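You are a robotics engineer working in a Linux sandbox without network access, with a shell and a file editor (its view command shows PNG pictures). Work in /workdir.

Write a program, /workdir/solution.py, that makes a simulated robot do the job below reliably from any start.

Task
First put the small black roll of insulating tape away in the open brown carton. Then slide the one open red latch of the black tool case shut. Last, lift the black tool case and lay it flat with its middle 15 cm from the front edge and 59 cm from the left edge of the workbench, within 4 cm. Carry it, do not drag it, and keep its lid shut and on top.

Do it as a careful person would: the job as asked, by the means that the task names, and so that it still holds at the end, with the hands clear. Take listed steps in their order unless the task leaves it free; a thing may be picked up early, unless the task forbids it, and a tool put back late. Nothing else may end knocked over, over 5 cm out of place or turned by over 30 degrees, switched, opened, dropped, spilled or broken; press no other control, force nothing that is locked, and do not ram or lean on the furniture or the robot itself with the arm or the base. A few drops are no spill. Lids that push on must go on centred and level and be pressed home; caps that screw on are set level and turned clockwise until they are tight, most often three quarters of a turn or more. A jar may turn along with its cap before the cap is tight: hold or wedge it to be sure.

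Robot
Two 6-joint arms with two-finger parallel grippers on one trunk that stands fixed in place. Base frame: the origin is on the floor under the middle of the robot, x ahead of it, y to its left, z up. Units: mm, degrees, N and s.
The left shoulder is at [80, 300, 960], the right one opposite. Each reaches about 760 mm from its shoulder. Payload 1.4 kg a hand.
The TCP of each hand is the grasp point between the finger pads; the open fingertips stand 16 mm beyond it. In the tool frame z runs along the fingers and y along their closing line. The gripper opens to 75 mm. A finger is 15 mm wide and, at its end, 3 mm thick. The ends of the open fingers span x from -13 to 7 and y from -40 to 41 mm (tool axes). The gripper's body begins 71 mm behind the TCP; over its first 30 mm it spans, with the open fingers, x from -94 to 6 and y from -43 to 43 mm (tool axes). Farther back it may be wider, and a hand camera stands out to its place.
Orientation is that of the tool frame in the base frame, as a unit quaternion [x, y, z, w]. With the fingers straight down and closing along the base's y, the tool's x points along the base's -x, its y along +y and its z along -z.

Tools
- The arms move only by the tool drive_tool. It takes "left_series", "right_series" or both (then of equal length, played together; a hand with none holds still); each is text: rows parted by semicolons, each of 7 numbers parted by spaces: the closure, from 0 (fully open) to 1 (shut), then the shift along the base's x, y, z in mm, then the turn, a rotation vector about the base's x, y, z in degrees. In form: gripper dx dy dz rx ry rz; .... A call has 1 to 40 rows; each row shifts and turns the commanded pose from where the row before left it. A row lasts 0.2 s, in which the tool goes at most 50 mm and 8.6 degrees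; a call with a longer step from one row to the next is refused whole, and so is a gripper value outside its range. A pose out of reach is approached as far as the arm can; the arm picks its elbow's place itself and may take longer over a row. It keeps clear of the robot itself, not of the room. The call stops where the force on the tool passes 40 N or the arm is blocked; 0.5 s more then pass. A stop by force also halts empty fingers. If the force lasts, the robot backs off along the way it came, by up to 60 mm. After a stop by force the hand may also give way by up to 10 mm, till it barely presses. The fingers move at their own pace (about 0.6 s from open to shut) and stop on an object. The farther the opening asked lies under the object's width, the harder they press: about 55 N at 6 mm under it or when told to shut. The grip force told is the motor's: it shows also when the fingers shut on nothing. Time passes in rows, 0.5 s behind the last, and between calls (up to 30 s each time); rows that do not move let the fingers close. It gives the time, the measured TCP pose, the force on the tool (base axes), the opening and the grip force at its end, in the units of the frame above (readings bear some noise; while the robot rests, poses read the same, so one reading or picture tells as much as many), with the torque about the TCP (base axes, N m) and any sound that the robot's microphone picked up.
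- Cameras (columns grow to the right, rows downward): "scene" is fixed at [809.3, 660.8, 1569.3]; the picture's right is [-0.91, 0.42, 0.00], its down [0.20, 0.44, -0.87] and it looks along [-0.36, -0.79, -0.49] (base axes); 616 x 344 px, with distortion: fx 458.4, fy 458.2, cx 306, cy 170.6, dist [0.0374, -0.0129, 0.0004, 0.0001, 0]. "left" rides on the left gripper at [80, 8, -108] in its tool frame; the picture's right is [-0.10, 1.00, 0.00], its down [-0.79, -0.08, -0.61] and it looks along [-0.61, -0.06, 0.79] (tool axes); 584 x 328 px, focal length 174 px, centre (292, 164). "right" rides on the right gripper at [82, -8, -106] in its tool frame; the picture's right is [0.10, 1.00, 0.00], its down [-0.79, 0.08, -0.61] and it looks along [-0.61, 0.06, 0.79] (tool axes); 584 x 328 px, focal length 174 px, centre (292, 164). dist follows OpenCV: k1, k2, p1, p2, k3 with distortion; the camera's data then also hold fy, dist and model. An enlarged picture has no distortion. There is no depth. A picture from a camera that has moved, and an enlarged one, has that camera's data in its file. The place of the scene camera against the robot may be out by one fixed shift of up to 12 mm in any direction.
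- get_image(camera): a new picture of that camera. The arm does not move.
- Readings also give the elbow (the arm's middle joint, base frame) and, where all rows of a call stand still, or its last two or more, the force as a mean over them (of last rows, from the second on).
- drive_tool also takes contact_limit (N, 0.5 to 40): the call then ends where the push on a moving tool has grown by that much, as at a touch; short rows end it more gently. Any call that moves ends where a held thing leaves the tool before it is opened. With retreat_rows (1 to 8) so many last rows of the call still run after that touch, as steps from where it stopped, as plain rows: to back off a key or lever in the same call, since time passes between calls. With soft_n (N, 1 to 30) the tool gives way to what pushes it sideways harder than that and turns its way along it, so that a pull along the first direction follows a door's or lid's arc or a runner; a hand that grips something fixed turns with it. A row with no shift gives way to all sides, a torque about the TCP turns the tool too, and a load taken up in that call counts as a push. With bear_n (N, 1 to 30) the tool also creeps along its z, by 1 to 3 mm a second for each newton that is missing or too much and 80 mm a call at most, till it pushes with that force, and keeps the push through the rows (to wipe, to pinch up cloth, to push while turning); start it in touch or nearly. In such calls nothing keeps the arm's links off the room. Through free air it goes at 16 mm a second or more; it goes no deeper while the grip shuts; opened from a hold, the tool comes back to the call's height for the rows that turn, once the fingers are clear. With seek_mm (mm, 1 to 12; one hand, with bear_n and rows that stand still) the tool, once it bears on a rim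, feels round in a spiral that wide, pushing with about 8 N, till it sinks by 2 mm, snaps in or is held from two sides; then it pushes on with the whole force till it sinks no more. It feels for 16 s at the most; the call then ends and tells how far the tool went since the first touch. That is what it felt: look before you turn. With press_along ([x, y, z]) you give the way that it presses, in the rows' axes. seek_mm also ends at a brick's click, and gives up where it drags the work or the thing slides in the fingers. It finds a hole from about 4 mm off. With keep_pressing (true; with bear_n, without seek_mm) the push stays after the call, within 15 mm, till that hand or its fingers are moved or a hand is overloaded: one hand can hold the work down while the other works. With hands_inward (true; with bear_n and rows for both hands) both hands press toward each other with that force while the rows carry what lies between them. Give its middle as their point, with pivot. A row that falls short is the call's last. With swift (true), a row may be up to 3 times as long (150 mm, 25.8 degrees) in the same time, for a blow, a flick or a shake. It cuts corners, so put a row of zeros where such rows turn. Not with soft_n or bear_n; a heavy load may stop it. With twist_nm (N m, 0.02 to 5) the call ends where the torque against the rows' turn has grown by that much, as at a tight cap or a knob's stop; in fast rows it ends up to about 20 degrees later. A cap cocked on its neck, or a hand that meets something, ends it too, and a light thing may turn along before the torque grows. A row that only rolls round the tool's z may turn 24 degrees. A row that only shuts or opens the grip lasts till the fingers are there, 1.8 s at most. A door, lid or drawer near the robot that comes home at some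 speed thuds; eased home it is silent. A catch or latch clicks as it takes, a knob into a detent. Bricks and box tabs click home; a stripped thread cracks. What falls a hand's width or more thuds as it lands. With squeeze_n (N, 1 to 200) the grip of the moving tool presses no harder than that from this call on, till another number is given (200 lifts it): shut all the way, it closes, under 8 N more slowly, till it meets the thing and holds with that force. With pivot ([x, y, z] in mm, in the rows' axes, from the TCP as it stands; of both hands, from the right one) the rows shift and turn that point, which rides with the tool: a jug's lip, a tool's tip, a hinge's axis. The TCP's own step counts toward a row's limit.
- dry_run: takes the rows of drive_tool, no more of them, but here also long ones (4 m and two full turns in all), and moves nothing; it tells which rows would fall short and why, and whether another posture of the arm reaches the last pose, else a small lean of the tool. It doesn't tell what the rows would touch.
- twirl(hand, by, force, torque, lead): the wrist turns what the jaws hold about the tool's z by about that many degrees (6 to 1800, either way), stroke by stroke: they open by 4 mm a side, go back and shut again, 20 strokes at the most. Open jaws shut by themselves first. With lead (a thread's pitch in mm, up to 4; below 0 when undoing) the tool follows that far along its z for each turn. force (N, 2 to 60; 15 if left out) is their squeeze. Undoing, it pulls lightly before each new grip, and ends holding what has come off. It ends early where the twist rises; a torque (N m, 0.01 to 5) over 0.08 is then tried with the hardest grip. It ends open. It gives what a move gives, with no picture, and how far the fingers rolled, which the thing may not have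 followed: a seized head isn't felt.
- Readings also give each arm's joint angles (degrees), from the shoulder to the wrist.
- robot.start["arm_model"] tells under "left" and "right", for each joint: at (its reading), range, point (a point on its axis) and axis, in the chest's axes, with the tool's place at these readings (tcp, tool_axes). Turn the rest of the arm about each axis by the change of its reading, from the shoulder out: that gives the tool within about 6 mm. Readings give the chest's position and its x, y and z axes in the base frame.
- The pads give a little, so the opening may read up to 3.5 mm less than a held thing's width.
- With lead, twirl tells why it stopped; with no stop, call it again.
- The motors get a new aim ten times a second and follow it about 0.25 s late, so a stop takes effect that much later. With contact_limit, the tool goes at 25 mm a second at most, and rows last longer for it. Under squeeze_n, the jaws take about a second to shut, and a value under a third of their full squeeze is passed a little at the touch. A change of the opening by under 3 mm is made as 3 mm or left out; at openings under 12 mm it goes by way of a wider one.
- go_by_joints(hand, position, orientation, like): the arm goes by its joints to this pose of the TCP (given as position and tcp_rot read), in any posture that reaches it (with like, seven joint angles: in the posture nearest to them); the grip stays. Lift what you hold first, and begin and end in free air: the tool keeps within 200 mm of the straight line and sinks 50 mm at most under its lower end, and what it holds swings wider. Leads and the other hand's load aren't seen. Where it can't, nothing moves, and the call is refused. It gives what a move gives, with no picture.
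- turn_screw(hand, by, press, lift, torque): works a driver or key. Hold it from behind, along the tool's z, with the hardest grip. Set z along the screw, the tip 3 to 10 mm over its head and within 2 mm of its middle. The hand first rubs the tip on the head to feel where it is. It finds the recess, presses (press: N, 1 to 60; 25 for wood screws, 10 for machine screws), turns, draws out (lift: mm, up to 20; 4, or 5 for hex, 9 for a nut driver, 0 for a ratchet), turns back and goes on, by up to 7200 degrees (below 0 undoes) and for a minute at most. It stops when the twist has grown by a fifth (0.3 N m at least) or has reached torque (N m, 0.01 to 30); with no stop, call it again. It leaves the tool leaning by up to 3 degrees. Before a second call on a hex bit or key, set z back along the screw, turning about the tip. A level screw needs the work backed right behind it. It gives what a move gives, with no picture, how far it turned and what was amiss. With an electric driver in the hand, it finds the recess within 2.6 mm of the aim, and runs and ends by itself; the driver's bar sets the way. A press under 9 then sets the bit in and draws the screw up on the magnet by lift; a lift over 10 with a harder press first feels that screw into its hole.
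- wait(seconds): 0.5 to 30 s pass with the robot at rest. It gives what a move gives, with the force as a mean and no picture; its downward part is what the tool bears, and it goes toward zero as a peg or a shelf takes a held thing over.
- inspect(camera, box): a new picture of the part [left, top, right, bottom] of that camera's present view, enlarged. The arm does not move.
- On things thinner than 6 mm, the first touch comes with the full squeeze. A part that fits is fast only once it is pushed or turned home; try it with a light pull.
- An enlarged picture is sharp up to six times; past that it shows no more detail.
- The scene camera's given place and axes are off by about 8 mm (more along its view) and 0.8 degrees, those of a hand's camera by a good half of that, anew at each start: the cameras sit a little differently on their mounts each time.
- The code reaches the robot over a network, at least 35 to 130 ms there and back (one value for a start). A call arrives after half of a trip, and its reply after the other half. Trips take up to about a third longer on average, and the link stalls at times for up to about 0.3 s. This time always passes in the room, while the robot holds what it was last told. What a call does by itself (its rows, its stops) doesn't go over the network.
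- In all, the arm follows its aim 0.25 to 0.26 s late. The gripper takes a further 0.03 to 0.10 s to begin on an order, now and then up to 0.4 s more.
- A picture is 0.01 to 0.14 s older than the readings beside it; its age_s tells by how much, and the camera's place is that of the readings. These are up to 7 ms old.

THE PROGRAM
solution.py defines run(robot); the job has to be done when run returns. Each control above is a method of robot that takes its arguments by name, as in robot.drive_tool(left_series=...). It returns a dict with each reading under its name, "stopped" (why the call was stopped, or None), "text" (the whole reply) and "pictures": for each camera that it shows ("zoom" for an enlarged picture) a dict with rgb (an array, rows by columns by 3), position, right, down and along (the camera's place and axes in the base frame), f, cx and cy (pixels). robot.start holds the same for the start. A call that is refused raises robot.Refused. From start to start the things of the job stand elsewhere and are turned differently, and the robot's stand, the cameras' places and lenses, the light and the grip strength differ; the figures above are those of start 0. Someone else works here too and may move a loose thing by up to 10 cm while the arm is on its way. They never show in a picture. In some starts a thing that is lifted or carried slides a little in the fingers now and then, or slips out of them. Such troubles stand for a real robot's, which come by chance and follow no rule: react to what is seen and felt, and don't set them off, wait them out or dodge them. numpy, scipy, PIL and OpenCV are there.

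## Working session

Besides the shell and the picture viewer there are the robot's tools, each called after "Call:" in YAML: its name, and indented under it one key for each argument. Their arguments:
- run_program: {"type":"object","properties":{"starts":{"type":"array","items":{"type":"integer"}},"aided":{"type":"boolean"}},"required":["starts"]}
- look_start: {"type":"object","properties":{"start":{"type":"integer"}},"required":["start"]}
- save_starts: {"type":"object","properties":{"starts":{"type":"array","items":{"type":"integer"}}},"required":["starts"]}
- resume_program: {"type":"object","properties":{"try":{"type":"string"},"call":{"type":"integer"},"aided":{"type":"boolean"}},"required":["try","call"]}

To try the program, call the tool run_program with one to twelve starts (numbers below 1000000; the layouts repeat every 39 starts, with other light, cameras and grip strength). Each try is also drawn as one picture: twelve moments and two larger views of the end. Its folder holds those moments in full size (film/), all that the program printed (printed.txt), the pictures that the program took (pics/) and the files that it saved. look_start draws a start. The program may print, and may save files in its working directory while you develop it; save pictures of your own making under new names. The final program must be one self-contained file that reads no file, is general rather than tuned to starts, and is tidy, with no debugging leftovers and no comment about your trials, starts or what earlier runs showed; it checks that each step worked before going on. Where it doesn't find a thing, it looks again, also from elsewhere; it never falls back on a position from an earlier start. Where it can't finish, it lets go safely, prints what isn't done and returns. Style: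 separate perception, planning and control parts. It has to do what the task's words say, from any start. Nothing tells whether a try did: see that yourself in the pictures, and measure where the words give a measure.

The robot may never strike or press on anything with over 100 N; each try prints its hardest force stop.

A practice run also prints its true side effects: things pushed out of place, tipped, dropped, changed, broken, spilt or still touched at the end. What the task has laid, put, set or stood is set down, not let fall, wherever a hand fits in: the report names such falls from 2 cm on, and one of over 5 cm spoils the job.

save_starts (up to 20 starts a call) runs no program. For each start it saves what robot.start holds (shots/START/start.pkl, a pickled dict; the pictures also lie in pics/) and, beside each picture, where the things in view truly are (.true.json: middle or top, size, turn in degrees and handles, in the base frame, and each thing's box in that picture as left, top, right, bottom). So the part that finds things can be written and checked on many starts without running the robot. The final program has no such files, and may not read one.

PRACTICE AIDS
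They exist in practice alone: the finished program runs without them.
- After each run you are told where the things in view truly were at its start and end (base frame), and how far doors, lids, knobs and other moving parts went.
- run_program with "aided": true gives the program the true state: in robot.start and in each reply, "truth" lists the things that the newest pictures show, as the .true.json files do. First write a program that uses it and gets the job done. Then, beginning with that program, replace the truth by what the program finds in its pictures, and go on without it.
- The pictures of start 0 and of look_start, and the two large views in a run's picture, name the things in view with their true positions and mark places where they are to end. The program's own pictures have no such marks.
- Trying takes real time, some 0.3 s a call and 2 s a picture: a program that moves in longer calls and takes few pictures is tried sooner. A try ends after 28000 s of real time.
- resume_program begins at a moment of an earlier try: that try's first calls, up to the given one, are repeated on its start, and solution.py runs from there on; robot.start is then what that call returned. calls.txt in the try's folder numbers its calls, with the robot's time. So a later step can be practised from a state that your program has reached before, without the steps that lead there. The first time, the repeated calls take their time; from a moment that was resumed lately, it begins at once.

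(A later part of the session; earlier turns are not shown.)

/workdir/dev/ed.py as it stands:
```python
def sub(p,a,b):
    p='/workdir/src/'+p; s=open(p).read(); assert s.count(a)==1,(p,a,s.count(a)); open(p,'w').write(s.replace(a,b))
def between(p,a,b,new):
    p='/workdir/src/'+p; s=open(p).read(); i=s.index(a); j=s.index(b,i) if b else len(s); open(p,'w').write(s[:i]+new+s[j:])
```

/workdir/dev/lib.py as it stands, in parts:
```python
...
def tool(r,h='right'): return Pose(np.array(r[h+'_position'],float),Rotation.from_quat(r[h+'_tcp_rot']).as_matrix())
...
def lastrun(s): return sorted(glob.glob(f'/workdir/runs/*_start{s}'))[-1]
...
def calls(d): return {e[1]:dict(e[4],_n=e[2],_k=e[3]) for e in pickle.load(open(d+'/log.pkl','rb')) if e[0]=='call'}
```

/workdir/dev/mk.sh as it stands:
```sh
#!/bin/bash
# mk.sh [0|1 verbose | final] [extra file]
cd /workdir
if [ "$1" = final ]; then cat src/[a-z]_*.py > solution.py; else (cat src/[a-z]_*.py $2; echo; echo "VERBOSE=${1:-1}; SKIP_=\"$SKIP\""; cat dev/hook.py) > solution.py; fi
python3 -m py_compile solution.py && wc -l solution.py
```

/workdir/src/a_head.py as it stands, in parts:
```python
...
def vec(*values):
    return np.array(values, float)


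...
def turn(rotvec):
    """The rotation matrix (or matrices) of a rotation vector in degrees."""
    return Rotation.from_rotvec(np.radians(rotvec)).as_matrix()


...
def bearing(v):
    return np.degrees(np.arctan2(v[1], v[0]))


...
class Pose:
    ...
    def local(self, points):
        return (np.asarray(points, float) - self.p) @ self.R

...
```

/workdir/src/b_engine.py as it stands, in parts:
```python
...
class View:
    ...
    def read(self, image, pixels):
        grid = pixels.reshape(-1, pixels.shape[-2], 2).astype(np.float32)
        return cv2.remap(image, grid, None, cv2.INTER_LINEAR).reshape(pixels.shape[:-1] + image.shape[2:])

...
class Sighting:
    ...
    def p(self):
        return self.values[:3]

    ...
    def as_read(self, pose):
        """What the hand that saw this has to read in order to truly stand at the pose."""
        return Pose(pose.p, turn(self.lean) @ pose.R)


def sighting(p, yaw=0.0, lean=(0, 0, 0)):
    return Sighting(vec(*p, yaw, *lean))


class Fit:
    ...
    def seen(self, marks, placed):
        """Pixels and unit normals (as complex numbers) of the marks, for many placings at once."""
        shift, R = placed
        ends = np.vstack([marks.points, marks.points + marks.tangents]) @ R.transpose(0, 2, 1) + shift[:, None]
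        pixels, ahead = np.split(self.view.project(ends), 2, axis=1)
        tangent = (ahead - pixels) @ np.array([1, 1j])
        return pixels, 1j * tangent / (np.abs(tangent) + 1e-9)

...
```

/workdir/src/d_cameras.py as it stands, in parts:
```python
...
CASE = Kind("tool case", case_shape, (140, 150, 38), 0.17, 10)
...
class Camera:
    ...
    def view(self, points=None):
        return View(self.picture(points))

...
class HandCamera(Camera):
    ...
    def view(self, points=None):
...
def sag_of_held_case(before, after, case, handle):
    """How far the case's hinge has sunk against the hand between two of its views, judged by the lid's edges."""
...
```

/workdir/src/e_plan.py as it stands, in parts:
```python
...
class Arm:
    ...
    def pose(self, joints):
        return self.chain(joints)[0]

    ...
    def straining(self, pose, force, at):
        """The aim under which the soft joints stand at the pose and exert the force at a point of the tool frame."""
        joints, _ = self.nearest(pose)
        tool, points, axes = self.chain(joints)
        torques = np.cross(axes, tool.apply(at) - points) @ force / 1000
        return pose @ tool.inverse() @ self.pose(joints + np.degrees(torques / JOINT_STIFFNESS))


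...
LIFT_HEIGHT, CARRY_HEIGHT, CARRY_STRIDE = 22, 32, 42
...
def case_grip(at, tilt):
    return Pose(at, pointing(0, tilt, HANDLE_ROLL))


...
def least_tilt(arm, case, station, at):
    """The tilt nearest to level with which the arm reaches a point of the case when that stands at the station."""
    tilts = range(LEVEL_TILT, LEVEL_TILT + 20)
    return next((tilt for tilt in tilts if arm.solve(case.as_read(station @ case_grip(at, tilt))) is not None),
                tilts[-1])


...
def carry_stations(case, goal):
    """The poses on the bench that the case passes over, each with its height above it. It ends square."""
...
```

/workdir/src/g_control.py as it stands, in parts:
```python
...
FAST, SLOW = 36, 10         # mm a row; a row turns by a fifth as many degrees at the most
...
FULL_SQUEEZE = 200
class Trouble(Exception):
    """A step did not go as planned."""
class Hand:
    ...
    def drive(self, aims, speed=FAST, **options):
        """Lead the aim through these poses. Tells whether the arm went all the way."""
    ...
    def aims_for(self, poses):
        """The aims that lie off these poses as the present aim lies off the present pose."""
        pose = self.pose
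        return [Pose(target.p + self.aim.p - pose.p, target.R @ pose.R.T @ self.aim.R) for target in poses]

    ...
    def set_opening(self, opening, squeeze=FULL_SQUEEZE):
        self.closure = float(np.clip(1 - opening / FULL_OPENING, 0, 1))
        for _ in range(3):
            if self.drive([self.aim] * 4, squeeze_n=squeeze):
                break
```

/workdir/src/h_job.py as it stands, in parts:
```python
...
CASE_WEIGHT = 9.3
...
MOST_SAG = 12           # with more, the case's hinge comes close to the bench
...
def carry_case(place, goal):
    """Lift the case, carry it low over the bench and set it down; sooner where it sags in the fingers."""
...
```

```bash
cd /workdir; cat > dev/carry.py <<'E'
# carry.py START : the calls with the handle held
exec(open('/workdir/dev/lib.py').read())
for s in sys.argv[1:]:
  C=calls(lastrun(s) if s.isdigit() else '/workdir/runs/'+s); print('start',s); held=False
  for i,c in C.items():
    if 'right_series' in c['_k']:
        T=tool(c); held=17<c['right_gripper_width']<27 and T.p[2]<1000 and T.p[1]<-200 and c['_k']['right_series'].startswith('1.0') and c['right_joint angles'][6]>70
        if held:
            rows=np.array([r.split() for r in c['_k']['right_series'].split(';')],float)
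            print(i,np.round(rows[:,1:].sum(0)).astype(int).tolist(),'p',np.round(T.p).astype(int).tolist(),'t%.0f'%np.degrees(np.arccos(-T.R[2,2])),'F',np.round(c['right_ft_force']).astype(int).tolist(),c['right_gripper_width'],'STOP' if c['stopped'] else '')
    elif held and c.get('truth'):
        t={t['name']:t for t in c['truth']}
        if 'tool case' in t and 'tool case lid' in t: print('    case',t['tool case']['centre'],'hinge %d handle %d'%(t['tool case lid']['pivot'][2]-938,t['tool case']['handles'][0][2]-938))
E
python3 dev/carry.py 2 6 4 5
```

```text
start 2
113 [0, 0, 0, 0, 0, 0] p [498, -348, 919] t7 F [0, -3, 0] 23.7 
114 [0, 0, 0, 0, 0, 0] p [495, -346, 918] t6 F [4, -3, 2] 20.4 
    case [613.0, -389.0, 922.0] hinge 8 handle -2
116 [41, -18, 74, -2, -13, 1] p [492, -347, 941] t5 F [-8, 2, -13] 20.4 
117 [6, 0, 0, 1, -1, 0] p [495, -346, 942] t6 F [-8, 2, -12] 20.4 
    case [613.0, -384.0, 941.0] hinge 26 handle 19
119 [-38, -4, 9, 0, 0, 0] p [462, -352, 949] t6 F [12, -3, -5] 20.4 
    case [579.0, -391.0, 946.0] hinge 30 handle 24
121 [-47, 0, 2, 0, 0, 1] p [414, -351, 955] t6 F [8, -2, -7] 20.4 
    case [531.0, -389.0, 955.0] hinge 40 handle 31
123 [-40, -4, -4, 0, 0, 0] p [375, -353, 954] t7 F [10, -2, -6] 20.4 
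    case [492.0, -390.0, 956.0] hinge 43 handle 31
125 [-41, -4, -3, 0, 1, 0] p [336, -358, 957] t7 F [-1, 0, -10] 20.4 
    case [453.0, -396.0, 959.0] hinge 46 handle 33
127 [-2, 1, -38, 0, 1, 0] p [328, -355, 924] t7 F [2, -2, -6] 20.4 
128 [5, -2, -5, 0, 0, 0] p [332, -357, 922] t7 F [-2, 0, -6] 20.4 
129 [-47, 9, -34, 2, 16, -1] p [327, -359, 919] t3 F [-7, 3, 0] 20.1 
start 6
206 [0, 0, 0, 0, 0, 0] p [598, -282, 919] t8 F [-5, -3, 0] 24.1 
207 [0, 0, 0, 0, 0, 0] p [595, -280, 918] t7 F [5, -4, 4] 21.2 
    case [712.0, -333.0, 920.0] hinge 4 handle -1
209 [37, -13, 91, -1, -19, 1] p [594, -281, 924] t9 F [24, 0, -6] 21.2 
210 [4, 0, 17, 0, -2, 0] p [600, -279, 949] t12 F [18, 0, -6] 21.2 
211 [-1, -2, -8, 0, 1, -1] p [592, -281, 932] t9 F [-12, 1, -14] 21.2 
212 [7, 0, 10, 0, -2, 0] p [602, -279, 954] t13 F [-15, 1, -13] 21.2 
213 [-3, -2, -12, 0, 2, 0] p [595, -280, 934] t10 F [-13, 1, -14] 21.2 
    case [710.0, -330.0, 937.0] hinge 26 handle 9
215 [-36, -7, 18, 0, 4, 0] p [565, -285, 957] t7 F [-8, 1, -12] 21.2 
    case [681.0, -333.0, 953.0] hinge 35 handle 34
217 [-45, -7, -5, 0, 1, 0] p [519, -292, 963] t7 F [13, -1, -5] 21.2 
218 [1, -1, -11, 0, 0, 0] p [519, -292, 958] t7 F [7, 0, -5] 21.2 
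    case [635.0, -340.0, 956.0] hinge 38 handle 36
220 [-38, -6, -7, 0, 1, 0] p [483, -300, 951] t6 F [13, -1, -7] 21.2 
    case [599.0, -348.0, 947.0] hinge 27 handle 29
222 [-40, -4, 1, 0, 0, 0] p [440, -304, 956] t6 F [8, 0, -6] 21.2 
    case [556.0, -352.0, 952.0] hinge 33 handle 34
224 [3, -1, -36, -1, 0, 0] p [439, -304, 924] t7 F [4, 0, -7] 21.2 
225 [4, 0, -5, 0, 1, 0] p [439, -305, 923] t7 F [-10, 2, -11] 20.9 
226 [4, 1, -4, 0, 1, 0] p [444, -305, 922] t7 F [-6, 2, -10] 20.9 
227 [-51, 7, -50, 2, 17, 0] p [440, -305, 917] t4 F [-5, 0, 2] 20.2 
start 4
106 [0, 0, 0, 0, 0, 0] p [495, -381, 914] t6 F [-1, -4, 1] 24.2 
107 [0, 0, 0, 0, 0, 0] p [491, -376, 914] t6 F [2, -4, 2] 20.5 
    case [611.0, -432.0, 920.0] hinge 3 handle -1
109 [38, -23, 74, -2, -13, 1] p [488, -380, 941] t4 F [-11, 4, -12] 20.7 
110 [7, 0, -3, 1, -1, 0] p [493, -380, 939] t4 F [0, 0, -7] 20.7 
    case [612.0, -431.0, 942.0] hinge 24 handle 21
112 [-32, -5, 8, 0, 0, 0] p [463, -385, 940] t3 F [8, -2, -7] 20.5 
113 [-2, 0, 8, -1, -1, 1] p [461, -384, 943] t4 F [3, -1, -10] 20.5 
    case [580.0, -435.0, 944.0] hinge 27 handle 24
115 [-33, -7, 4, -1, 0, -1] p [430, -391, 957] t6 F [9, -3, -4] 22.0 
116 [-2, 0, -10, 0, 2, 0] p [430, -390, 955] t6 F [5, -2, -4] 21.8 
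117 [-3, 0, -8, 0, 2, 0] p [430, -391, 954] t6 F [4, -1, -3] 21.6 
    case [546.0, -438.0, 940.0] hinge 8 handle 33
119 [-2, 0, -39, 0, 2, 0] p [436, -394, 929] t8 F [-5, 3, -4] 21.1 
120 [-8, 3, -14, 2, 3, 0] p [435, -394, 925] t8 F [-3, 2, -2] 20.9 
121 [-7, 3, -10, 1, 3, 0] p [434, -393, 920] t7 F [-5, 3, -1] 20.7 
122 [-6, 2, -5, 1, 2, 0] p [434, -393, 919] t6 F [-5, 3, 0] 20.7 
123 [-8, -3, -2, -3, 4, 2] p [431, -395, 915] t4 F [-7, 3, -1] 20.2 
136 [0, 0, 0, 0, 0, 0] p [432, -387, 915] t6 F [1, -5, 3] 22.9 
137 [0, 0, 0, 0, 0, 0] p [430, -385, 914] t5 F [3, -6, 3] 20.5 
    case [549.0, -443.0, 920.0] hinge 3 handle -1
139 [40, -23, 65, -2, -13, 1] p [426, -386, 934] t3 F [-5, 2, -12] 20.5 
140 [7, -1, 3, 0, -2, 0] p [430, -384, 937] t3 F [-6, 3, -11] 20.5 
    case [550.0, -435.0, 938.0] hinge 20 handle 19
142 [-32, -9, 10, 0, -1, 0] p [404, -396, 947] t4 F [6, -1, -8] 20.5 
    case [523.0, -449.0, 951.0] hinge 35 handle 29
144 [-41, -4, 0, 0, 0, 0] p [362, -398, 952] t4 F [7, -3, -7] 20.5 
    case [481.0, -451.0, 955.0] hinge 39 handle 34
146 [-34, -9, -4, -1, 0, 0] p [328, -404, 951] t4 F [8, -1, -9] 20.5 
    case [447.0, -458.0, 955.0] hinge 40 handle 33
148 [0, -3, -36, 0, 0, 0] p [325, -403, 920] t5 F [3, -1, -6] 20.5 
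149 [4, -4, -5, 0, 1, 0] p [325, -405, 918] t5 F [-5, 5, -7] 20.5 
150 [3, -2, -3, 0, 0, -1] p [329, -408, 916] t5 F [-6, 3, -6] 20.5 
151 [-48, 16, -31, 3, 15, 0] p [324, -408, 915] t3 F [-3, 2, 2] 20.2 
start 5
149 [0, 0, 0, 0, 0, 0] p [495, -331, 915] t4 F [2, -4, 6] 24.6 
150 [0, 0, 0, 0, 0, 0] p [492, -328, 915] t4 F [-1, -5, 6] 20.4 
    case [612.0, -383.0, 922.0] hinge 7 handle -1
152 [37, -25, 81, 0, -14, 1] p [493, -333, 942] t4 F [-1, 0, -9] 21.2 
153 [3, -5, -4, 0, 0, 0] p [493, -334, 946] t4 F [-14, 5, -12] 21.4 
154 [2, -4, -7, 0, 0, -1] p [494, -336, 945] t4 F [-3, 2, -5] 21.4 
    case [610.0, -384.0, 933.0] hinge 4 handle 24
156 [2, -2, -28, 0, 0, -1] p [501, -338, 925] t6 F [-2, 1, -2] 20.8 
157 [-6, 0, -9, 0, 2, -1] p [501, -338, 923] t5 F [-2, 2, -4] 20.8 
158 [-6, 0, -6, 1, 2, -1] p [501, -339, 921] t5 F [-9, 4, -4] 20.6 
159 [-6, 0, -5, 1, 2, -1] p [501, -338, 921] t5 F [-7, 4, -2] 20.6 
160 [-20, 13, -10, 0, 7, 5] p [499, -337, 918] t2 F [2, -2, 2] 20.4 
175 [0, 0, 0, 0, 0, 0] p [500, -333, 915] t4 F [-1, -4, 5] 23.6 
176 [0, 0, 0, 0, 0, 0] p [497, -331, 915] t3 F [3, -5, 6] 20.4 
    case [617.0, -385.0, 921.0] hinge 5 handle -1
178 [35, -28, 81, -1, -13, 0] p [491, -334, 941] t2 F [-8, 2, -12] 20.4 
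179 [9, -5, -3, 0, -1, 0] p [496, -337, 938] t3 F [5, 0, -6] 20.4 
    case [615.0, -385.0, 936.0] hinge 18 handle 17
181 [-33, -10, 10, -1, -1, -1] p [466, -346, 943] t3 F [4, 0, -7] 20.4 
    case [585.0, -397.0, 942.0] hinge 24 handle 22
183 [-40, -9, 6, 0, 0, -1] p [429, -355, 952] t3 F [8, -3, -9] 20.4 
    case [546.0, -411.0, 954.0] hinge 38 handle 32
185 [-39, -8, -4, 0, 0, 0] p [388, -362, 954] t3 F [10, -2, -6] 20.4 
    case [505.0, -418.0, 955.0] hinge 38 handle 34
187 [-35, -9, -5, 0, 0, 0] p [353, -371, 953] t3 F [5, -1, -8] 20.4 
    case [469.0, -430.0, 955.0] hinge 38 handle 34
189 [-1, 0, -36, 0, 0, 0] p [354, -372, 924] t5 F [6, -2, -5] 20.4 
190 [-1, 1, -7, 1, 2, 0] p [354, -372, 922] t5 F [-8, 4, -8] 20.4 
191 [-2, 1, -6, 0, 2, 0] p [357, -373, 919] t5 F [-10, 3, -7] 20.4 
192 [-5, 2, -3, 1, 2, 0] p [358, -373, 919] t4 F [-3, 0, -5] 20.4 
193 [-31, 5, -22, 0, 11, 0] p [355, -374, 917] t2 F [-4, 0, 1] 20.2 
```

```bash
cd /workdir; python3 - <<'E'
exec(open('/workdir/dev/ed.py').read())
between('h_job.py','def carry_case','def let_go_of_case','''def carry_case(place, goal):
    """Lift the case, carry it low over the bench and set it down; sooner where it sags in the fingers."""
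    hand, case = place.hand, place.seen[CASE]
    held_at, middle = case.pose.local(hand.pose.p), hand.pose.local(case.p)
    for squeeze in (15, FULL_SQUEEZE):
        hand.set_opening(0, squeeze)
    if not 17 < hand.opening < 27:
        raise Trouble("the fingers missed the handle")
    lying, taken = place.eye.view(), hand.pose.p

    def holding(station, height):
        at = held_at + height * Z
        return case.as_read(station @ case_grip(at, least_tilt(hand.arm, case, station, at)))

    def bearing_it(pose):
        return hand.arm.straining(pose, CASE_WEIGHT * Z, middle)

    def carried_to(pose):
        for _ in range(3):
            hand.drive(hand.aims_for([pose]), 1.5 * SLOW)
            if hand.stopped or sag_of_held_case(lying, place.eye.view(), case, held_at) > MOST_SAG:
                return False
            if np.linalg.norm(hand.pose.p - pose.p) < 8:
                break
        return True

    stations = carry_stations(case, goal)
    held = hand.drive([bearing_it(holding(case.pose, height)) for height in (0, LIFT_HEIGHT)], 2 * SLOW)
    for station, height in stations:
        if not (held := held and carried_to(holding(station, height))):
            break
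    place.seen[CASE] = sighting(case.p + (hand.pose.p - taken) * vec(1, 1, 0), bearing(station.R[:, 0]))
    if hand.opening < 15:
        raise Trouble("the case has left the fingers")
    if held:
        hand.drive(hand.aims_for([holding(station, -6)]), SLOW)
    else:
        hand.drive([bearing_it(Pose(vec(*hand.pose.p[:2], taken[2]), holding(station, 0).R))], SLOW)
    hand.drive([Pose(vec(*hand.pose.p[:2], taken[2] - 2), turn(3 * Y) @ hand.pose.R)], SLOW)
    if not held:
        raise Trouble("the case sags in the fingers")


''')
E
dev/mk.sh 0
```

```text
1734 solution.py
```

Call:
run_program:
  starts: [76,73,67,58,46,70,75,84]
  aided: true

```text
start 76: the program ran to its end; ended at 288 s after 143 calls; force stops 0; side effects: none; picture: runs/044_start76/film.png
truly, at the start (base frame, mm): insulating tape roll middle [670.0, -420.0, 984.0], turned -90.0 degrees; small carton middle [432.0, -164.0, 934.0], turned 175.0 degrees; left case latch middle [561.0, -258.0, 938.0], slid to 26.0 (shut 0.0, open 26.0); tool case middle [663.0, -385.0, 919.0], turned -90.0 degrees; workbench top top [680.0, -660.0, 900.0], turned -90.0 degrees; back carton flap middle [426.0, -228.0, 1001.0], turned to -0.0 degrees (shut -100.0, open 104.0); brass spacer middle [434.0, -164.0, 914.0], turned -165.0 degrees; side carton flap middle [385.0, -160.0, 986.0], turned to 0.0 degrees (shut -130.0, open 80.0); cable scrap middle [622.0, 471.0, 904.0], turned -50.0 degrees; right case latch middle [548.0, -489.0, 938.0], slid to 0.0 (shut 0.0, open 26.0); cable scrap middle [683.0, 490.0, 904.0], turned -90.0 degrees; tool case lid middle [665.0, -385.0, 962.0], turned to -0.0 degrees (shut 0.0, open 175.0); wired control panel middle [696.0, -83.0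, 922.0], turned -90.0 degrees; flux pen middle [641.0, -601.0, 910.0], turned 138.0 degrees
truly, at the end (base frame, mm): insulating tape roll middle [439.0, -143.0, 932.0], turned -88.0 degrees; small carton middle [432.0, -164.0, 934.0], turned 175.0 degrees; left case latch middle [366.0, -287.0, 938.0], slid to 0.0 (shut 0.0, open 26.0); tool case middle [485.0, -387.0, 919.0], turned -88.0 degrees; workbench top top [680.0, -660.0, 900.0], turned -90.0 degrees; back carton flap middle [426.0, -225.0, 1002.0], turned to 5.6 degrees (shut -100.0, open 104.0); tool case lid middle [486.0, -387.0, 962.0], turned to -0.0 degrees (shut 0.0, open 175.0); right case latch middle [373.0, -495.0, 938.0], slid to 0.0 (shut 0.0, open 26.0); side carton flap middle [385.0, -160.0, 986.0], turned to 0.0 degrees (shut -130.0, open 80.0); cable scrap middle [622.0, 471.0, 904.0], turned -50.0 degrees; brass spacer middle [434.0, -164.0, 914.0], turned -165.0 degrees; cable scrap middle [683.0, 490.0, 904.0], turned -90.0 degrees; flux pen middle [641.0, -601.0, 910.0], turned 138.0 degrees
truly, parts that move: left case latch slides from 0 (shut) to 26 (open) mm: 26 at the start, -0 to 26 on the way, 0 at the end; back carton flap turns from -100 (shut) to 104 (open) degrees: -0 at the start, -0 to 5.6 on the way, 5.6 at the end; side carton flap turns from -130 (shut) to 80 (open) degrees: 0 at the start, 0 to 0 on the way, 0 at the end; right case latch slides from 0 (shut) to 26 (open) mm: 0 at the start, 0 to 0 on the way, 0 at the end; tool case lid turns from 0 (shut) to 175 (open) degrees: -0 at the start, -0 to -0 on the way, -0 at the end; lamp upper arm turns from -30 (shut) to 50 (open) degrees: -0 at the start, -0 to -0 on the way, -0 at the end; drill trigger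 slides from 0 (shut) to 8 (open) mm: -0 at the start, -0 to -0 on the way, -0 at the end; lamp lower arm turns from -3 (shut) to 45 (open) degrees: -0 at the start, -0 to -0 on the way, -0 at the end
Setback: the tape is not where it was.
 #102 heard click
Done.

start 73: the program ran to its end; ended at 441 s after 208 calls; force stops 0; side effects: none; picture: runs/044_start73/film.png
truly, at the start (base frame, mm): insulating tape roll middle [670.0, -420.0, 984.0], turned -90.0 degrees; small carton middle [435.0, -149.0, 934.0], turned 113.0 degrees; left case latch middle [561.0, -258.0, 938.0], slid to 26.0 (shut 0.0, open 26.0); tool case middle [663.0, -385.0, 919.0], turned -90.0 degrees; workbench top top [680.0, -660.0, 900.0], turned -90.0 degrees; back carton flap middle [376.0, -174.0, 1001.0], turned to -0.0 degrees (shut -100.0, open 104.0); brass spacer middle [436.0, -151.0, 914.0], turned 133.0 degrees; brass spacer middle [463.0, -164.0, 914.0], turned 113.0 degrees; brass spacer middle [445.0, -122.0, 914.0], turned 153.0 degrees; side carton flap middle [417.0, -106.0, 986.0], turned to 0.0 degrees (shut -130.0, open 80.0); cable scrap middle [622.0, 471.0, 904.0], turned -50.0 degrees; right case latch middle [548.0, -489.0, 938.0], slid to 0.0 (shut 0.0, open 26.0); cable scrap middle [683.0, 490.0, 904.0], turned -90.0 degrees; tool case lid middle [665.0, -385.0, 962.0], turned to -0.0 degrees (shut 0.0, open 175.0); wired control panel middle [696.0, -83.0, 922.0], turned -90.0 degrees; flux pen middle [641.0, -601.0, 910.0], turned 138.0 degrees
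truly, at the end (base frame, mm): insulating tape roll middle [457.0, -144.0, 932.0], turned 38.0 degrees; small carton middle [435.0, -149.0, 934.0], turned 113.0 degrees; left case latch middle [375.0, -288.0, 938.0], slid to 0.0 (shut 0.0, open 26.0); tool case middle [495.0, -387.0, 919.0], turned -87.0 degrees; workbench top top [680.0, -660.0, 900.0], turned -90.0 degrees; tool case lid middle [497.0, -387.0, 962.0], turned to -0.0 degrees (shut 0.0, open 175.0); right case latch middle [385.0, -497.0, 938.0], slid to 0.0 (shut 0.0, open 26.0); back carton flap middle [376.0, -174.0, 1001.0], turned to -0.0 degrees (shut -100.0, open 104.0); cable scrap middle [622.0, 471.0, 904.0], turned -50.0 degrees; side carton flap middle [417.0, -106.0, 986.0], turned to 0.0 degrees (shut -130.0, open 80.0); brass spacer middle [463.0, -164.0, 914.0], turned 113.0 degrees; cable scrap middle [683.0, 490.0, 904.0], turned -90.0 degrees; flux pen middle [641.0, -601.0, 910.0], turned 138.0 degrees
truly, parts that move: left case latch slides from 0 (shut) to 26 (open) mm: 26 at the start, -0 to 26 on the way, 0 at the end; back carton flap turns from -100 (shut) to 104 (open) degrees: -0 at the start, -0 to -0 on the way, -0 at the end; side carton flap turns from -130 (shut) to 80 (open) degrees: 0 at the start, 0 to 0 on the way, 0 at the end; right case latch slides from 0 (shut) to 26 (open) mm: 0 at the start, 0 to 0 on the way, 0 at the end; tool case lid turns from 0 (shut) to 175 (open) degrees: -0 at the start, -0 to -0 on the way, -0 at the end; lamp lower arm turns from -3 (shut) to 45 (open) degrees: -0 at the start, -0 to -0 on the way, -0 at the end; right battery release tab slides from 0 (shut) to 3 (open) mm: -0 at the start, -0 to -0 on the way, -0 at the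 end; lamp upper arm turns from -30 (shut) to 50 (open) degrees: -0 at the start, -0 to -0 on the way, -0 at the end
 #83 heard click
Setback: the case sags in the fingers.
 #133 stopped in row 3 (right hand): the held thing left the tool; the comma [0.3, -0.3, -0.1]
Setback: the case has left the fingers.
 #150 stopped in row 3 (right hand): the held thing left the tool; the comma [0.4, 0.2, -0.2]
Setback: the case has left the fingers.
Setback: the case sags in the fingers.
Done.

start 67: the program ran to its end; ended at 275 s after 132 calls; force stops 0; side effects: none; picture: runs/044_start67/film.png
truly, at the start (base frame, mm): insulating tape roll middle [720.0, -370.0, 984.0], turned -90.0 degrees; small carton middle [476.0, -100.0, 934.0], turned 40.0 degrees; left case latch middle [611.0, -208.0, 938.0], slid to 26.0 (shut 0.0, open 26.0); tool case middle [713.0, -335.0, 919.0], turned -90.0 degrees; workbench top top [730.0, -610.0, 900.0], turned -90.0 degrees; back carton flap middle [434.0, -51.0, 1001.0], turned to -0.0 degrees (shut -100.0, open 104.0); side carton flap middle [512.0, -70.0, 986.0], turned to 0.0 degrees (shut -130.0, open 80.0); cable scrap middle [672.0, 521.0, 904.0], turned -50.0 degrees; cable scrap middle [733.0, 540.0, 904.0], turned -90.0 degrees; tool case lid middle [715.0, -335.0, 962.0], turned to -0.0 degrees (shut 0.0, open 175.0)
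truly, at the end (base frame, mm): insulating tape roll middle [488.0, -116.0, 932.0], turned -44.0 degrees; small carton middle [476.0, -100.0, 934.0], turned 40.0 degrees; left case latch middle [432.0, -252.0, 938.0], slid to 0.0 (shut 0.0, open 26.0); tool case middle [543.0, -360.0, 919.0], turned -92.0 degrees; workbench top top [730.0, -610.0, 900.0], turned -90.0 degrees; tool case lid middle [545.0, -361.0, 962.0], turned to -0.0 degrees (shut 0.0, open 175.0); right case latch middle [425.0, -461.0, 938.0], slid to 0.0 (shut 0.0, open 26.0); back carton flap middle [434.0, -51.0, 1001.0], turned to -0.0 degrees (shut -100.0, open 104.0); side carton flap middle [512.0, -70.0, 986.0], turned to 0.0 degrees (shut -130.0, open 80.0); cable scrap middle [672.0, 521.0, 904.0], turned -50.0 degrees; brass spacer middle [505.0, -102.0, 914.0], turned 80.0 degrees; flux pen middle [691.0, -551.0, 910.0], turned 138.0 degrees; flux pen cap middle [686.0, -583.0, 910.0], turned 99.0 degrees
truly, parts that move: left case latch slides from 0 (shut) to 26 (open) mm: 26 at the start, -0 to 26 on the way, 0 at the end; back carton flap turns from -100 (shut) to 104 (open) degrees: -0 at the start, -0 to -0 on the way, -0 at the end; side carton flap turns from -130 (shut) to 80 (open) degrees: 0 at the start, 0 to 0 on the way, 0 at the end; tool case lid turns from 0 (shut) to 175 (open) degrees: -0 at the start, -0 to -0 on the way, -0 at the end; right case latch slides from 0 (shut) to 26 (open) mm: 0 at the start, 0 to 0 on the way, 0 at the end; lamp upper arm turns from -30 (shut) to 50 (open) degrees: -0 at the start, -0 to -0 on the way, -0 at the end; right battery release tab slides from 0 (shut) to 3 (open) mm: -0 at the start, -0 to -0 on the way, -0 at the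 end; lamp lower arm turns from -3 (shut) to 45 (open) degrees: -0 at the start, -0 to -0 on the way, -0 at the end
 #89 heard click
Done.

start 58: the program ran to its end; ended at 416 s after 158 calls; force stops 0; side effects: none; picture: runs/044_start58/film.png
truly, at the start (base frame, mm): insulating tape roll middle [670.0, -370.0, 984.0], turned -90.0 degrees; small carton middle [471.0, -106.0, 934.0], turned -95.0 degrees; left case latch middle [561.0, -208.0, 938.0], slid to 26.0 (shut 0.0, open 26.0); tool case middle [663.0, -335.0, 919.0], turned -90.0 degrees; workbench top top [680.0, -610.0, 900.0], turned -90.0 degrees; brass spacer middle [449.0, -125.0, 914.0], turned -55.0 degrees; side carton flap middle [467.0, -153.0, 986.0], turned to 0.0 degrees (shut -130.0, open 80.0); right case latch middle [548.0, -439.0, 938.0], slid to 0.0 (shut 0.0, open 26.0); cable scrap middle [622.0, 521.0, 904.0], turned -50.0 degrees; back carton flap middle [535.0, -111.0, 1001.0], turned to -0.0 degrees (shut -100.0, open 104.0); tool case lid middle [665.0, -335.0, 962.0], turned to -0.0 degrees (shut 0.0, open 175.0); cable scrap middle [683.0, 540.0, 904.0], turned -90.0 degrees; flux pen middle [641.0, -551.0, 910.0], turned 138.0 degrees; flux pen cap middle [636.0, -583.0, 910.0], turned 99.0 degrees; wired control panel middle [696.0, -33.0, 922.0], turned -90.0 degrees
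truly, at the end (base frame, mm): insulating tape roll middle [452.0, -99.0, 932.0], turned -161.0 degrees; small carton middle [471.0, -106.0, 934.0], turned -95.0 degrees; left case latch middle [561.0, -208.0, 938.0], slid to 26.0 (shut 0.0, open 26.0); tool case middle [663.0, -335.0, 919.0], turned -90.0 degrees; workbench top top [680.0, -610.0, 900.0], turned -90.0 degrees; back carton flap middle [535.0, -111.0, 1001.0], turned to -0.0 degrees (shut -100.0, open 104.0); side carton flap middle [467.0, -153.0, 986.0], turned to 0.0 degrees (shut -130.0, open 80.0); tool case lid middle [665.0, -335.0, 962.0], turned to -0.0 degrees (shut 0.0, open 175.0); wired control panel middle [696.0, -33.0, 922.0], turned -90.0 degrees; cable scrap middle [622.0, 521.0, 904.0], turned -50.0 degrees; lamp lower arm middle [830.0, -67.0, 1137.0], turned to -0.0 degrees (shut -3.0, open 45.0); terminal block middle [900.0, -229.0, 907.0], turned -72.0 degrees; cable scrap middle [683.0, 540.0, 904.0], turned -90.0 degrees; flux pen cap middle [636.0, -583.0, 910.0], turned 99.0 degrees; lamp swivel middle [828.0, 99.0, 1002.0], turned to -0.0 degrees (shut -100.0, open 5.0); left battery release tab middle [805.0, -511.0, 927.0], slid to -0.0 (shut 0.0, open 3.0)
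truly, parts that move: left case latch slides from 0 (shut) to 26 (open) mm: 26 at the start, 26 to 26 on the way, 26 at the end; side carton flap turns from -130 (shut) to 80 (open) degrees: 0 at the start, 0 to 0 on the way, 0 at the end; right case latch slides from 0 (shut) to 26 (open) mm: 0 at the start, 0 to 0 on the way, 0 at the end; back carton flap turns from -100 (shut) to 104 (open) degrees: -0 at the start, -0 to -0 on the way, -0 at the end; tool case lid turns from 0 (shut) to 175 (open) degrees: -0 at the start, -0 to -0 on the way, -0 at the end; lamp upper arm turns from -30 (shut) to 50 (open) degrees: -0 at the start, -0 to -0 on the way, -0 at the end; drill trigger slides from 0 (shut) to 8 (open) mm: -0 at the start, -0 to -0 on the way, -0 at the end; magnifier lamp head turns from -40 (shut) to 40 (open) degrees: -0 at the start, -0 to -0 on the way, -0 at the end
Setback: the latch is not where it was.
Setback: the latch is not where it was.
Setback: the latch is not where it was.
Setback: the latch is not where it was.
Setback: the latch is not where it was.
Setback: the latch is not where it was.
Setback: the latch is not where it was.
Setback: the latch is not where it was.
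Not done: shutting the latch; carrying the case to its place

start 46: the program ran to its end; ended at 293 s after 147 calls; force stops 0; side effects: none; picture: runs/044_start46/film.png
truly, at the start (base frame, mm): insulating tape roll middle [620.0, -470.0, 984.0], turned -90.0 degrees; small carton middle [366.0, -192.0, 934.0], turned 30.0 degrees; left case latch middle [511.0, -308.0, 938.0], slid to 26.0 (shut 0.0, open 26.0); tool case middle [613.0, -435.0, 919.0], turned -90.0 degrees; workbench top top [630.0, -710.0, 900.0], turned -90.0 degrees; cable scrap middle [572.0, 421.0, 904.0], turned -50.0 degrees; back carton flap middle [334.0, -136.0, 1001.0], turned to -0.0 degrees (shut -100.0, open 104.0); side carton flap middle [406.0, -169.0, 986.0], turned to 0.0 degrees (shut -130.0, open 80.0); cable scrap middle [633.0, 440.0, 904.0], turned -90.0 degrees; tool case lid middle [615.0, -435.0, 962.0], turned to -0.0 degrees (shut 0.0, open 175.0); flux pen cap middle [586.0, -683.0, 910.0], turned 99.0 degrees
truly, at the end (base frame, mm): insulating tape roll middle [371.0, -208.0, 932.0], turned -56.0 degrees; small carton middle [366.0, -192.0, 934.0], turned 30.0 degrees; left case latch middle [318.0, -331.0, 938.0], slid to 0.0 (shut 0.0, open 26.0); tool case middle [439.0, -429.0, 919.0], turned -87.0 degrees; workbench top top [630.0, -710.0, 900.0], turned -90.0 degrees; tool case lid middle [440.0, -429.0, 962.0], turned to -0.0 degrees (shut 0.0, open 175.0); cable scrap middle [572.0, 421.0, 904.0], turned -50.0 degrees; side carton flap middle [406.0, -169.0, 986.0], turned to 0.0 degrees (shut -130.0, open 80.0); flux pen middle [591.0, -651.0, 910.0], turned 138.0 degrees; back carton flap middle [334.0, -136.0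, 1001.0], turned to -0.0 degrees (shut -100.0, open 104.0); cable scrap middle [633.0, 440.0, 904.0], turned -90.0 degrees; flux pen cap middle [586.0, -683.0, 910.0], turned 99.0 degrees; cordless drill middle [750.0, -647.0, 1040.0], turned -123.0 degrees; lamp upper arm middle [780.0, -441.0, 1316.0], turned to -0.0 degrees (shut -30.0, open 50.0); magnifier lamp head middle [656.0, -682.0, 1403.0], turned to -0.0 degrees (shut -40.0, open 40.0); drill trigger middle [758.0, -660.0, 1055.0], slid to -0.0 (shut 0.0, open 8.0)
truly, parts that move: left case latch slides from 0 (shut) to 26 (open) mm: 26 at the start, -0 to 26 on the way, 0 at the end; back carton flap turns from -100 (shut) to 104 (open) degrees: -0 at the start, -0 to -0 on the way, -0 at the end; side carton flap turns from -130 (shut) to 80 (open) degrees: 0 at the start, 0 to 0 on the way, 0 at the end; tool case lid turns from 0 (shut) to 175 (open) degrees: -0 at the start, -0 to -0 on the way, -0 at the end; lamp upper arm turns from -30 (shut) to 50 (open) degrees: -0 at the start, -0 to -0 on the way, -0 at the end; drill trigger slides from 0 (shut) to 8 (open) mm: -0 at the start, -0 to -0 on the way, -0 at the end; lamp lower arm turns from -3 (shut) to 45 (open) degrees: -0 at the start, -0 to -0 on the way, -0 at the end; right case latch slides from 0 (shut) to 26 (open) mm: 0 at the start, 0 to 0 on the way, 0 at the end
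 #84 heard click
Setback: the case sags in the fingers.
Done.

start 70: the program ran to its end; ended at 285 s after 133 calls; force stops 0; side effects: none; picture: runs/044_start70/film.png
truly, at the start (base frame, mm): insulating tape roll middle [670.0, -370.0, 984.0], turned -90.0 degrees; small carton middle [509.0, -9.0, 934.0], turned 163.0 degrees; left case latch middle [561.0, -208.0, 938.0], slid to 26.0 (shut 0.0, open 26.0); tool case middle [663.0, -335.0, 919.0], turned -90.0 degrees; workbench top top [680.0, -610.0, 900.0], turned -90.0 degrees; right case latch middle [548.0, -439.0, 938.0], slid to 0.0 (shut 0.0, open 26.0); cable scrap middle [622.0, 521.0, 904.0], turned -50.0 degrees; back carton flap middle [491.0, -71.0, 1001.0], turned to -0.0 degrees (shut -100.0, open 104.0); side carton flap middle [464.0, 4.0, 986.0], turned to 0.0 degrees (shut -130.0, open 80.0); tool case lid middle [665.0, -335.0, 962.0], turned to -0.0 degrees (shut 0.0, open 175.0); cable scrap middle [683.0, 540.0, 904.0], turned -90.0 degrees; flux pen middle [641.0, -551.0, 910.0], turned 138.0 degrees; flux pen cap middle [636.0, -583.0, 910.0], turned 99.0 degrees; wired control panel middle [696.0, -33.0, 922.0], turned -90.0 degrees
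truly, at the end (base frame, mm): insulating tape roll middle [516.0, 15.0, 932.0], turned -77.0 degrees; small carton middle [509.0, -9.0, 934.0], turned 163.0 degrees; left case latch middle [387.0, -233.0, 938.0], slid to 0.0 (shut 0.0, open 26.0); tool case middle [500.0, -339.0, 919.0], turned -91.0 degrees; workbench top top [680.0, -610.0, 900.0], turned -90.0 degrees; tool case lid middle [502.0, -339.0, 962.0], turned to -0.0 degrees (shut 0.0, open 175.0); right case latch middle [384.0, -442.0, 938.0], slid to 0.0 (shut 0.0, open 26.0); cable scrap middle [622.0, 521.0, 904.0], turned -50.0 degrees; side carton flap middle [464.0, 4.0, 986.0], turned to 0.0 degrees (shut -130.0, open 80.0); back carton flap middle [491.0, -71.0, 1001.0], turned to -0.0 degrees (shut -100.0, open 104.0); cable scrap middle [683.0, 540.0, 904.0], turned -90.0 degrees; flux pen middle [641.0, -551.0, 910.0], turned 138.0 degrees; flux pen cap middle [636.0, -583.0, 910.0], turned 99.0 degrees; wired control panel middle [696.0, -33.0, 922.0], turned -90.0 degrees
truly, parts that move: left case latch slides from 0 (shut) to 26 (open) mm: 26 at the start, -0 to 26 on the way, 0 at the end; right case latch slides from 0 (shut) to 26 (open) mm: 0 at the start, 0 to 0 on the way, 0 at the end; back carton flap turns from -100 (shut) to 104 (open) degrees: -0 at the start, -0 to -0 on the way, -0 at the end; side carton flap turns from -130 (shut) to 80 (open) degrees: 0 at the start, 0 to 0 on the way, 0 at the end; tool case lid turns from 0 (shut) to 175 (open) degrees: -0 at the start, -0 to -0 on the way, -0 at the end; lamp upper arm turns from -30 (shut) to 50 (open) degrees: -0 at the start, -0 to -0 on the way, -0 at the end; drill trigger slides from 0 (shut) to 8 (open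) mm: -0 at the start, -0 to -0 on the way, -0 at the end; lamp lower arm turns from -3 (shut) to 45 (open) degrees: -0 at the start, -0 to -0 on the way, -0 at the end
 #94 heard click
Done.

start 75: the program ran to its end; ended at 399 s after 184 calls; force stops 0; side effects: none; picture: runs/044_start75/film.png
truly, at the start (base frame, mm): insulating tape roll middle [670.0, -420.0, 984.0], turned -90.0 degrees; small carton middle [512.0, -78.0, 934.0], turned 126.0 degrees; left case latch middle [561.0, -258.0, 938.0], slid to 26.0 (shut 0.0, open 26.0); tool case middle [663.0, -385.0, 919.0], turned -90.0 degrees; workbench top top [680.0, -660.0, 900.0], turned -90.0 degrees; back carton flap middle [459.0, -115.0, 1001.0], turned to -0.0 degrees (shut -100.0, open 104.0); right case latch middle [548.0, -489.0, 938.0], slid to 0.0 (shut 0.0, open 26.0); side carton flap middle [485.0, -40.0, 986.0], turned to 0.0 degrees (shut -130.0, open 80.0); cable scrap middle [683.0, 490.0, 904.0], turned -90.0 degrees; tool case lid middle [665.0, -385.0, 962.0], turned to -0.0 degrees (shut 0.0, open 175.0); wired control panel middle [696.0, -83.0, 922.0], turned -90.0 degrees; flux pen middle [641.0, -601.0, 910.0], turned 138.0 degrees
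truly, at the end (base frame, mm): insulating tape roll middle [521.0, -71.0, 932.0], turned -43.0 degrees; small carton middle [512.0, -78.0, 934.0], turned 126.0 degrees; left case latch middle [373.0, -279.0, 938.0], slid to 0.0 (shut 0.0, open 26.0); tool case middle [485.0, -386.0, 919.0], turned -92.0 degrees; workbench top top [680.0, -660.0, 900.0], turned -90.0 degrees; tool case lid middle [487.0, -387.0, 962.0], turned to -0.0 degrees (shut 0.0, open 175.0); cable scrap middle [622.0, 471.0, 904.0], turned -50.0 degrees; back carton flap middle [459.0, -115.0, 1001.0], turned to -0.0 degrees (shut -100.0, open 104.0); flux pen middle [641.0, -601.0, 910.0], turned 138.0 degrees; side carton flap middle [485.0, -40.0, 986.0], turned to 0.0 degrees (shut -130.0, open 80.0); lamp upper arm middle [830.0, -391.0, 1316.0], turned to -0.0 degrees (shut -30.0, open 50.0); flux pen cap middle [636.0, -633.0, 910.0], turned 99.0 degrees; cordless drill middle [800.0, -597.0, 1040.0], turned -123.0 degrees; magnifier lamp head middle [706.0, -632.0, 1403.0], turned to -0.0 degrees (shut -40.0, open 40.0); drill trigger middle [808.0, -610.0, 1055.0], slid to -0.0 (shut 0.0, open 8.0); ball bearing middle [680.0, -686.0, 905.0], turned -90.0 degrees
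truly, parts that move: left case latch slides from 0 (shut) to 26 (open) mm: 26 at the start, -0 to 26 on the way, 0 at the end; back carton flap turns from -100 (shut) to 104 (open) degrees: -0 at the start, -0 to -0 on the way, -0 at the end; right case latch slides from 0 (shut) to 26 (open) mm: 0 at the start, 0 to 0 on the way, 0 at the end; side carton flap turns from -130 (shut) to 80 (open) degrees: 0 at the start, 0 to 0 on the way, 0 at the end; tool case lid turns from 0 (shut) to 175 (open) degrees: -0 at the start, -0 to -0 on the way, -0 at the end; lamp upper arm turns from -30 (shut) to 50 (open) degrees: -0 at the start, -0 to -0 on the way, -0 at the end; drill trigger slides from 0 (shut) to 8 (open) mm: -0 at the start, -0 to -0 on the way, -0 at the end; lamp lower arm turns from -3 (shut) to 45 (open) degrees: -0 at the start, -0 to -0 on the way, -0 at the end
Setback: the tape is not where it was.
 #116 heard click
Setback: the case sags in the fingers.
Done.

start 84: the program ran to its end; ended at 349 s after 166 calls; force stops 0; side effects: none; picture: runs/044_start84/film.png
truly, at the start (base frame, mm): insulating tape roll middle [720.0, -370.0, 984.0], turned -90.0 degrees; small carton middle [466.0, 30.0, 934.0], turned -138.0 degrees; left case latch middle [611.0, -208.0, 938.0], slid to 26.0 (shut 0.0, open 26.0); tool case middle [713.0, -335.0, 919.0], turned -90.0 degrees; workbench top top [730.0, -610.0, 900.0], turned -90.0 degrees; brass spacer middle [471.0, 62.0, 914.0], turned -138.0 degrees; side carton flap middle [431.0, -1.0, 986.0], turned to 0.0 degrees (shut -130.0, open 80.0); right case latch middle [598.0, -439.0, 938.0], slid to 0.0 (shut 0.0, open 26.0); cable scrap middle [672.0, 521.0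, 904.0], turned -50.0 degrees; back carton flap middle [509.0, -18.0, 1001.0], turned to -0.0 degrees (shut -100.0, open 104.0); cable scrap middle [733.0, 540.0, 904.0], turned -90.0 degrees; tool case lid middle [715.0, -335.0, 962.0], turned to -0.0 degrees (shut 0.0, open 175.0)
truly, at the end (base frame, mm): insulating tape roll middle [452.0, 48.0, 932.0], turned -41.0 degrees; small carton middle [466.0, 30.0, 934.0], turned -138.0 degrees; left case latch middle [459.0, -229.0, 938.0], slid to 0.0 (shut 0.0, open 26.0); tool case middle [570.0, -337.0, 919.0], turned -92.0 degrees; workbench top top [730.0, -610.0, 900.0], turned -90.0 degrees; right case latch middle [452.0, -438.0, 938.0], slid to -0.0 (shut 0.0, open 26.0); tool case lid middle [572.0, -338.0, 962.0], turned to -0.0 degrees (shut 0.0, open 175.0); side carton flap middle [431.0, -1.0, 986.0], turned to 0.0 degrees (shut -130.0, open 80.0); back carton flap middle [509.0, -18.0, 1001.0], turned to -0.0 degrees (shut -100.0, open 104.0); cable scrap middle [672.0, 521.0, 904.0], turned -50.0 degrees; cable scrap middle [733.0, 540.0, 904.0], turned -90.0 degrees; flux pen middle [691.0, -551.0, 910.0], turned 138.0 degrees; flux pen cap middle [686.0, -583.0, 910.0], turned 99.0 degrees
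truly, parts that move: left case latch slides from 0 (shut) to 26 (open) mm: 26 at the start, -0 to 26 on the way, 0 at the end; side carton flap turns from -130 (shut) to 80 (open) degrees: 0 at the start, 0 to 0 on the way, 0 at the end; right case latch slides from 0 (shut) to 26 (open) mm: 0 at the start, 0 to 0 on the way, -0 at the end; back carton flap turns from -100 (shut) to 104 (open) degrees: -0 at the start, -0 to -0 on the way, -0 at the end; tool case lid turns from 0 (shut) to 175 (open) degrees: -0 at the start, -0 to 0.1 on the way, -0 at the end; lamp upper arm turns from -30 (shut) to 50 (open) degrees: -0 at the start, -0 to -0 on the way, -0 at the end; lamp lower arm turns from -3 (shut) to 45 (open) degrees: -0 at the start, -0 to -0 on the way, -0 at the end; lamp swivel turns from -100 (shut) to 5 (open) degrees: -0 at the start, -0 to -0 on the way, -0 at the end
 #124 heard click
Done.
```

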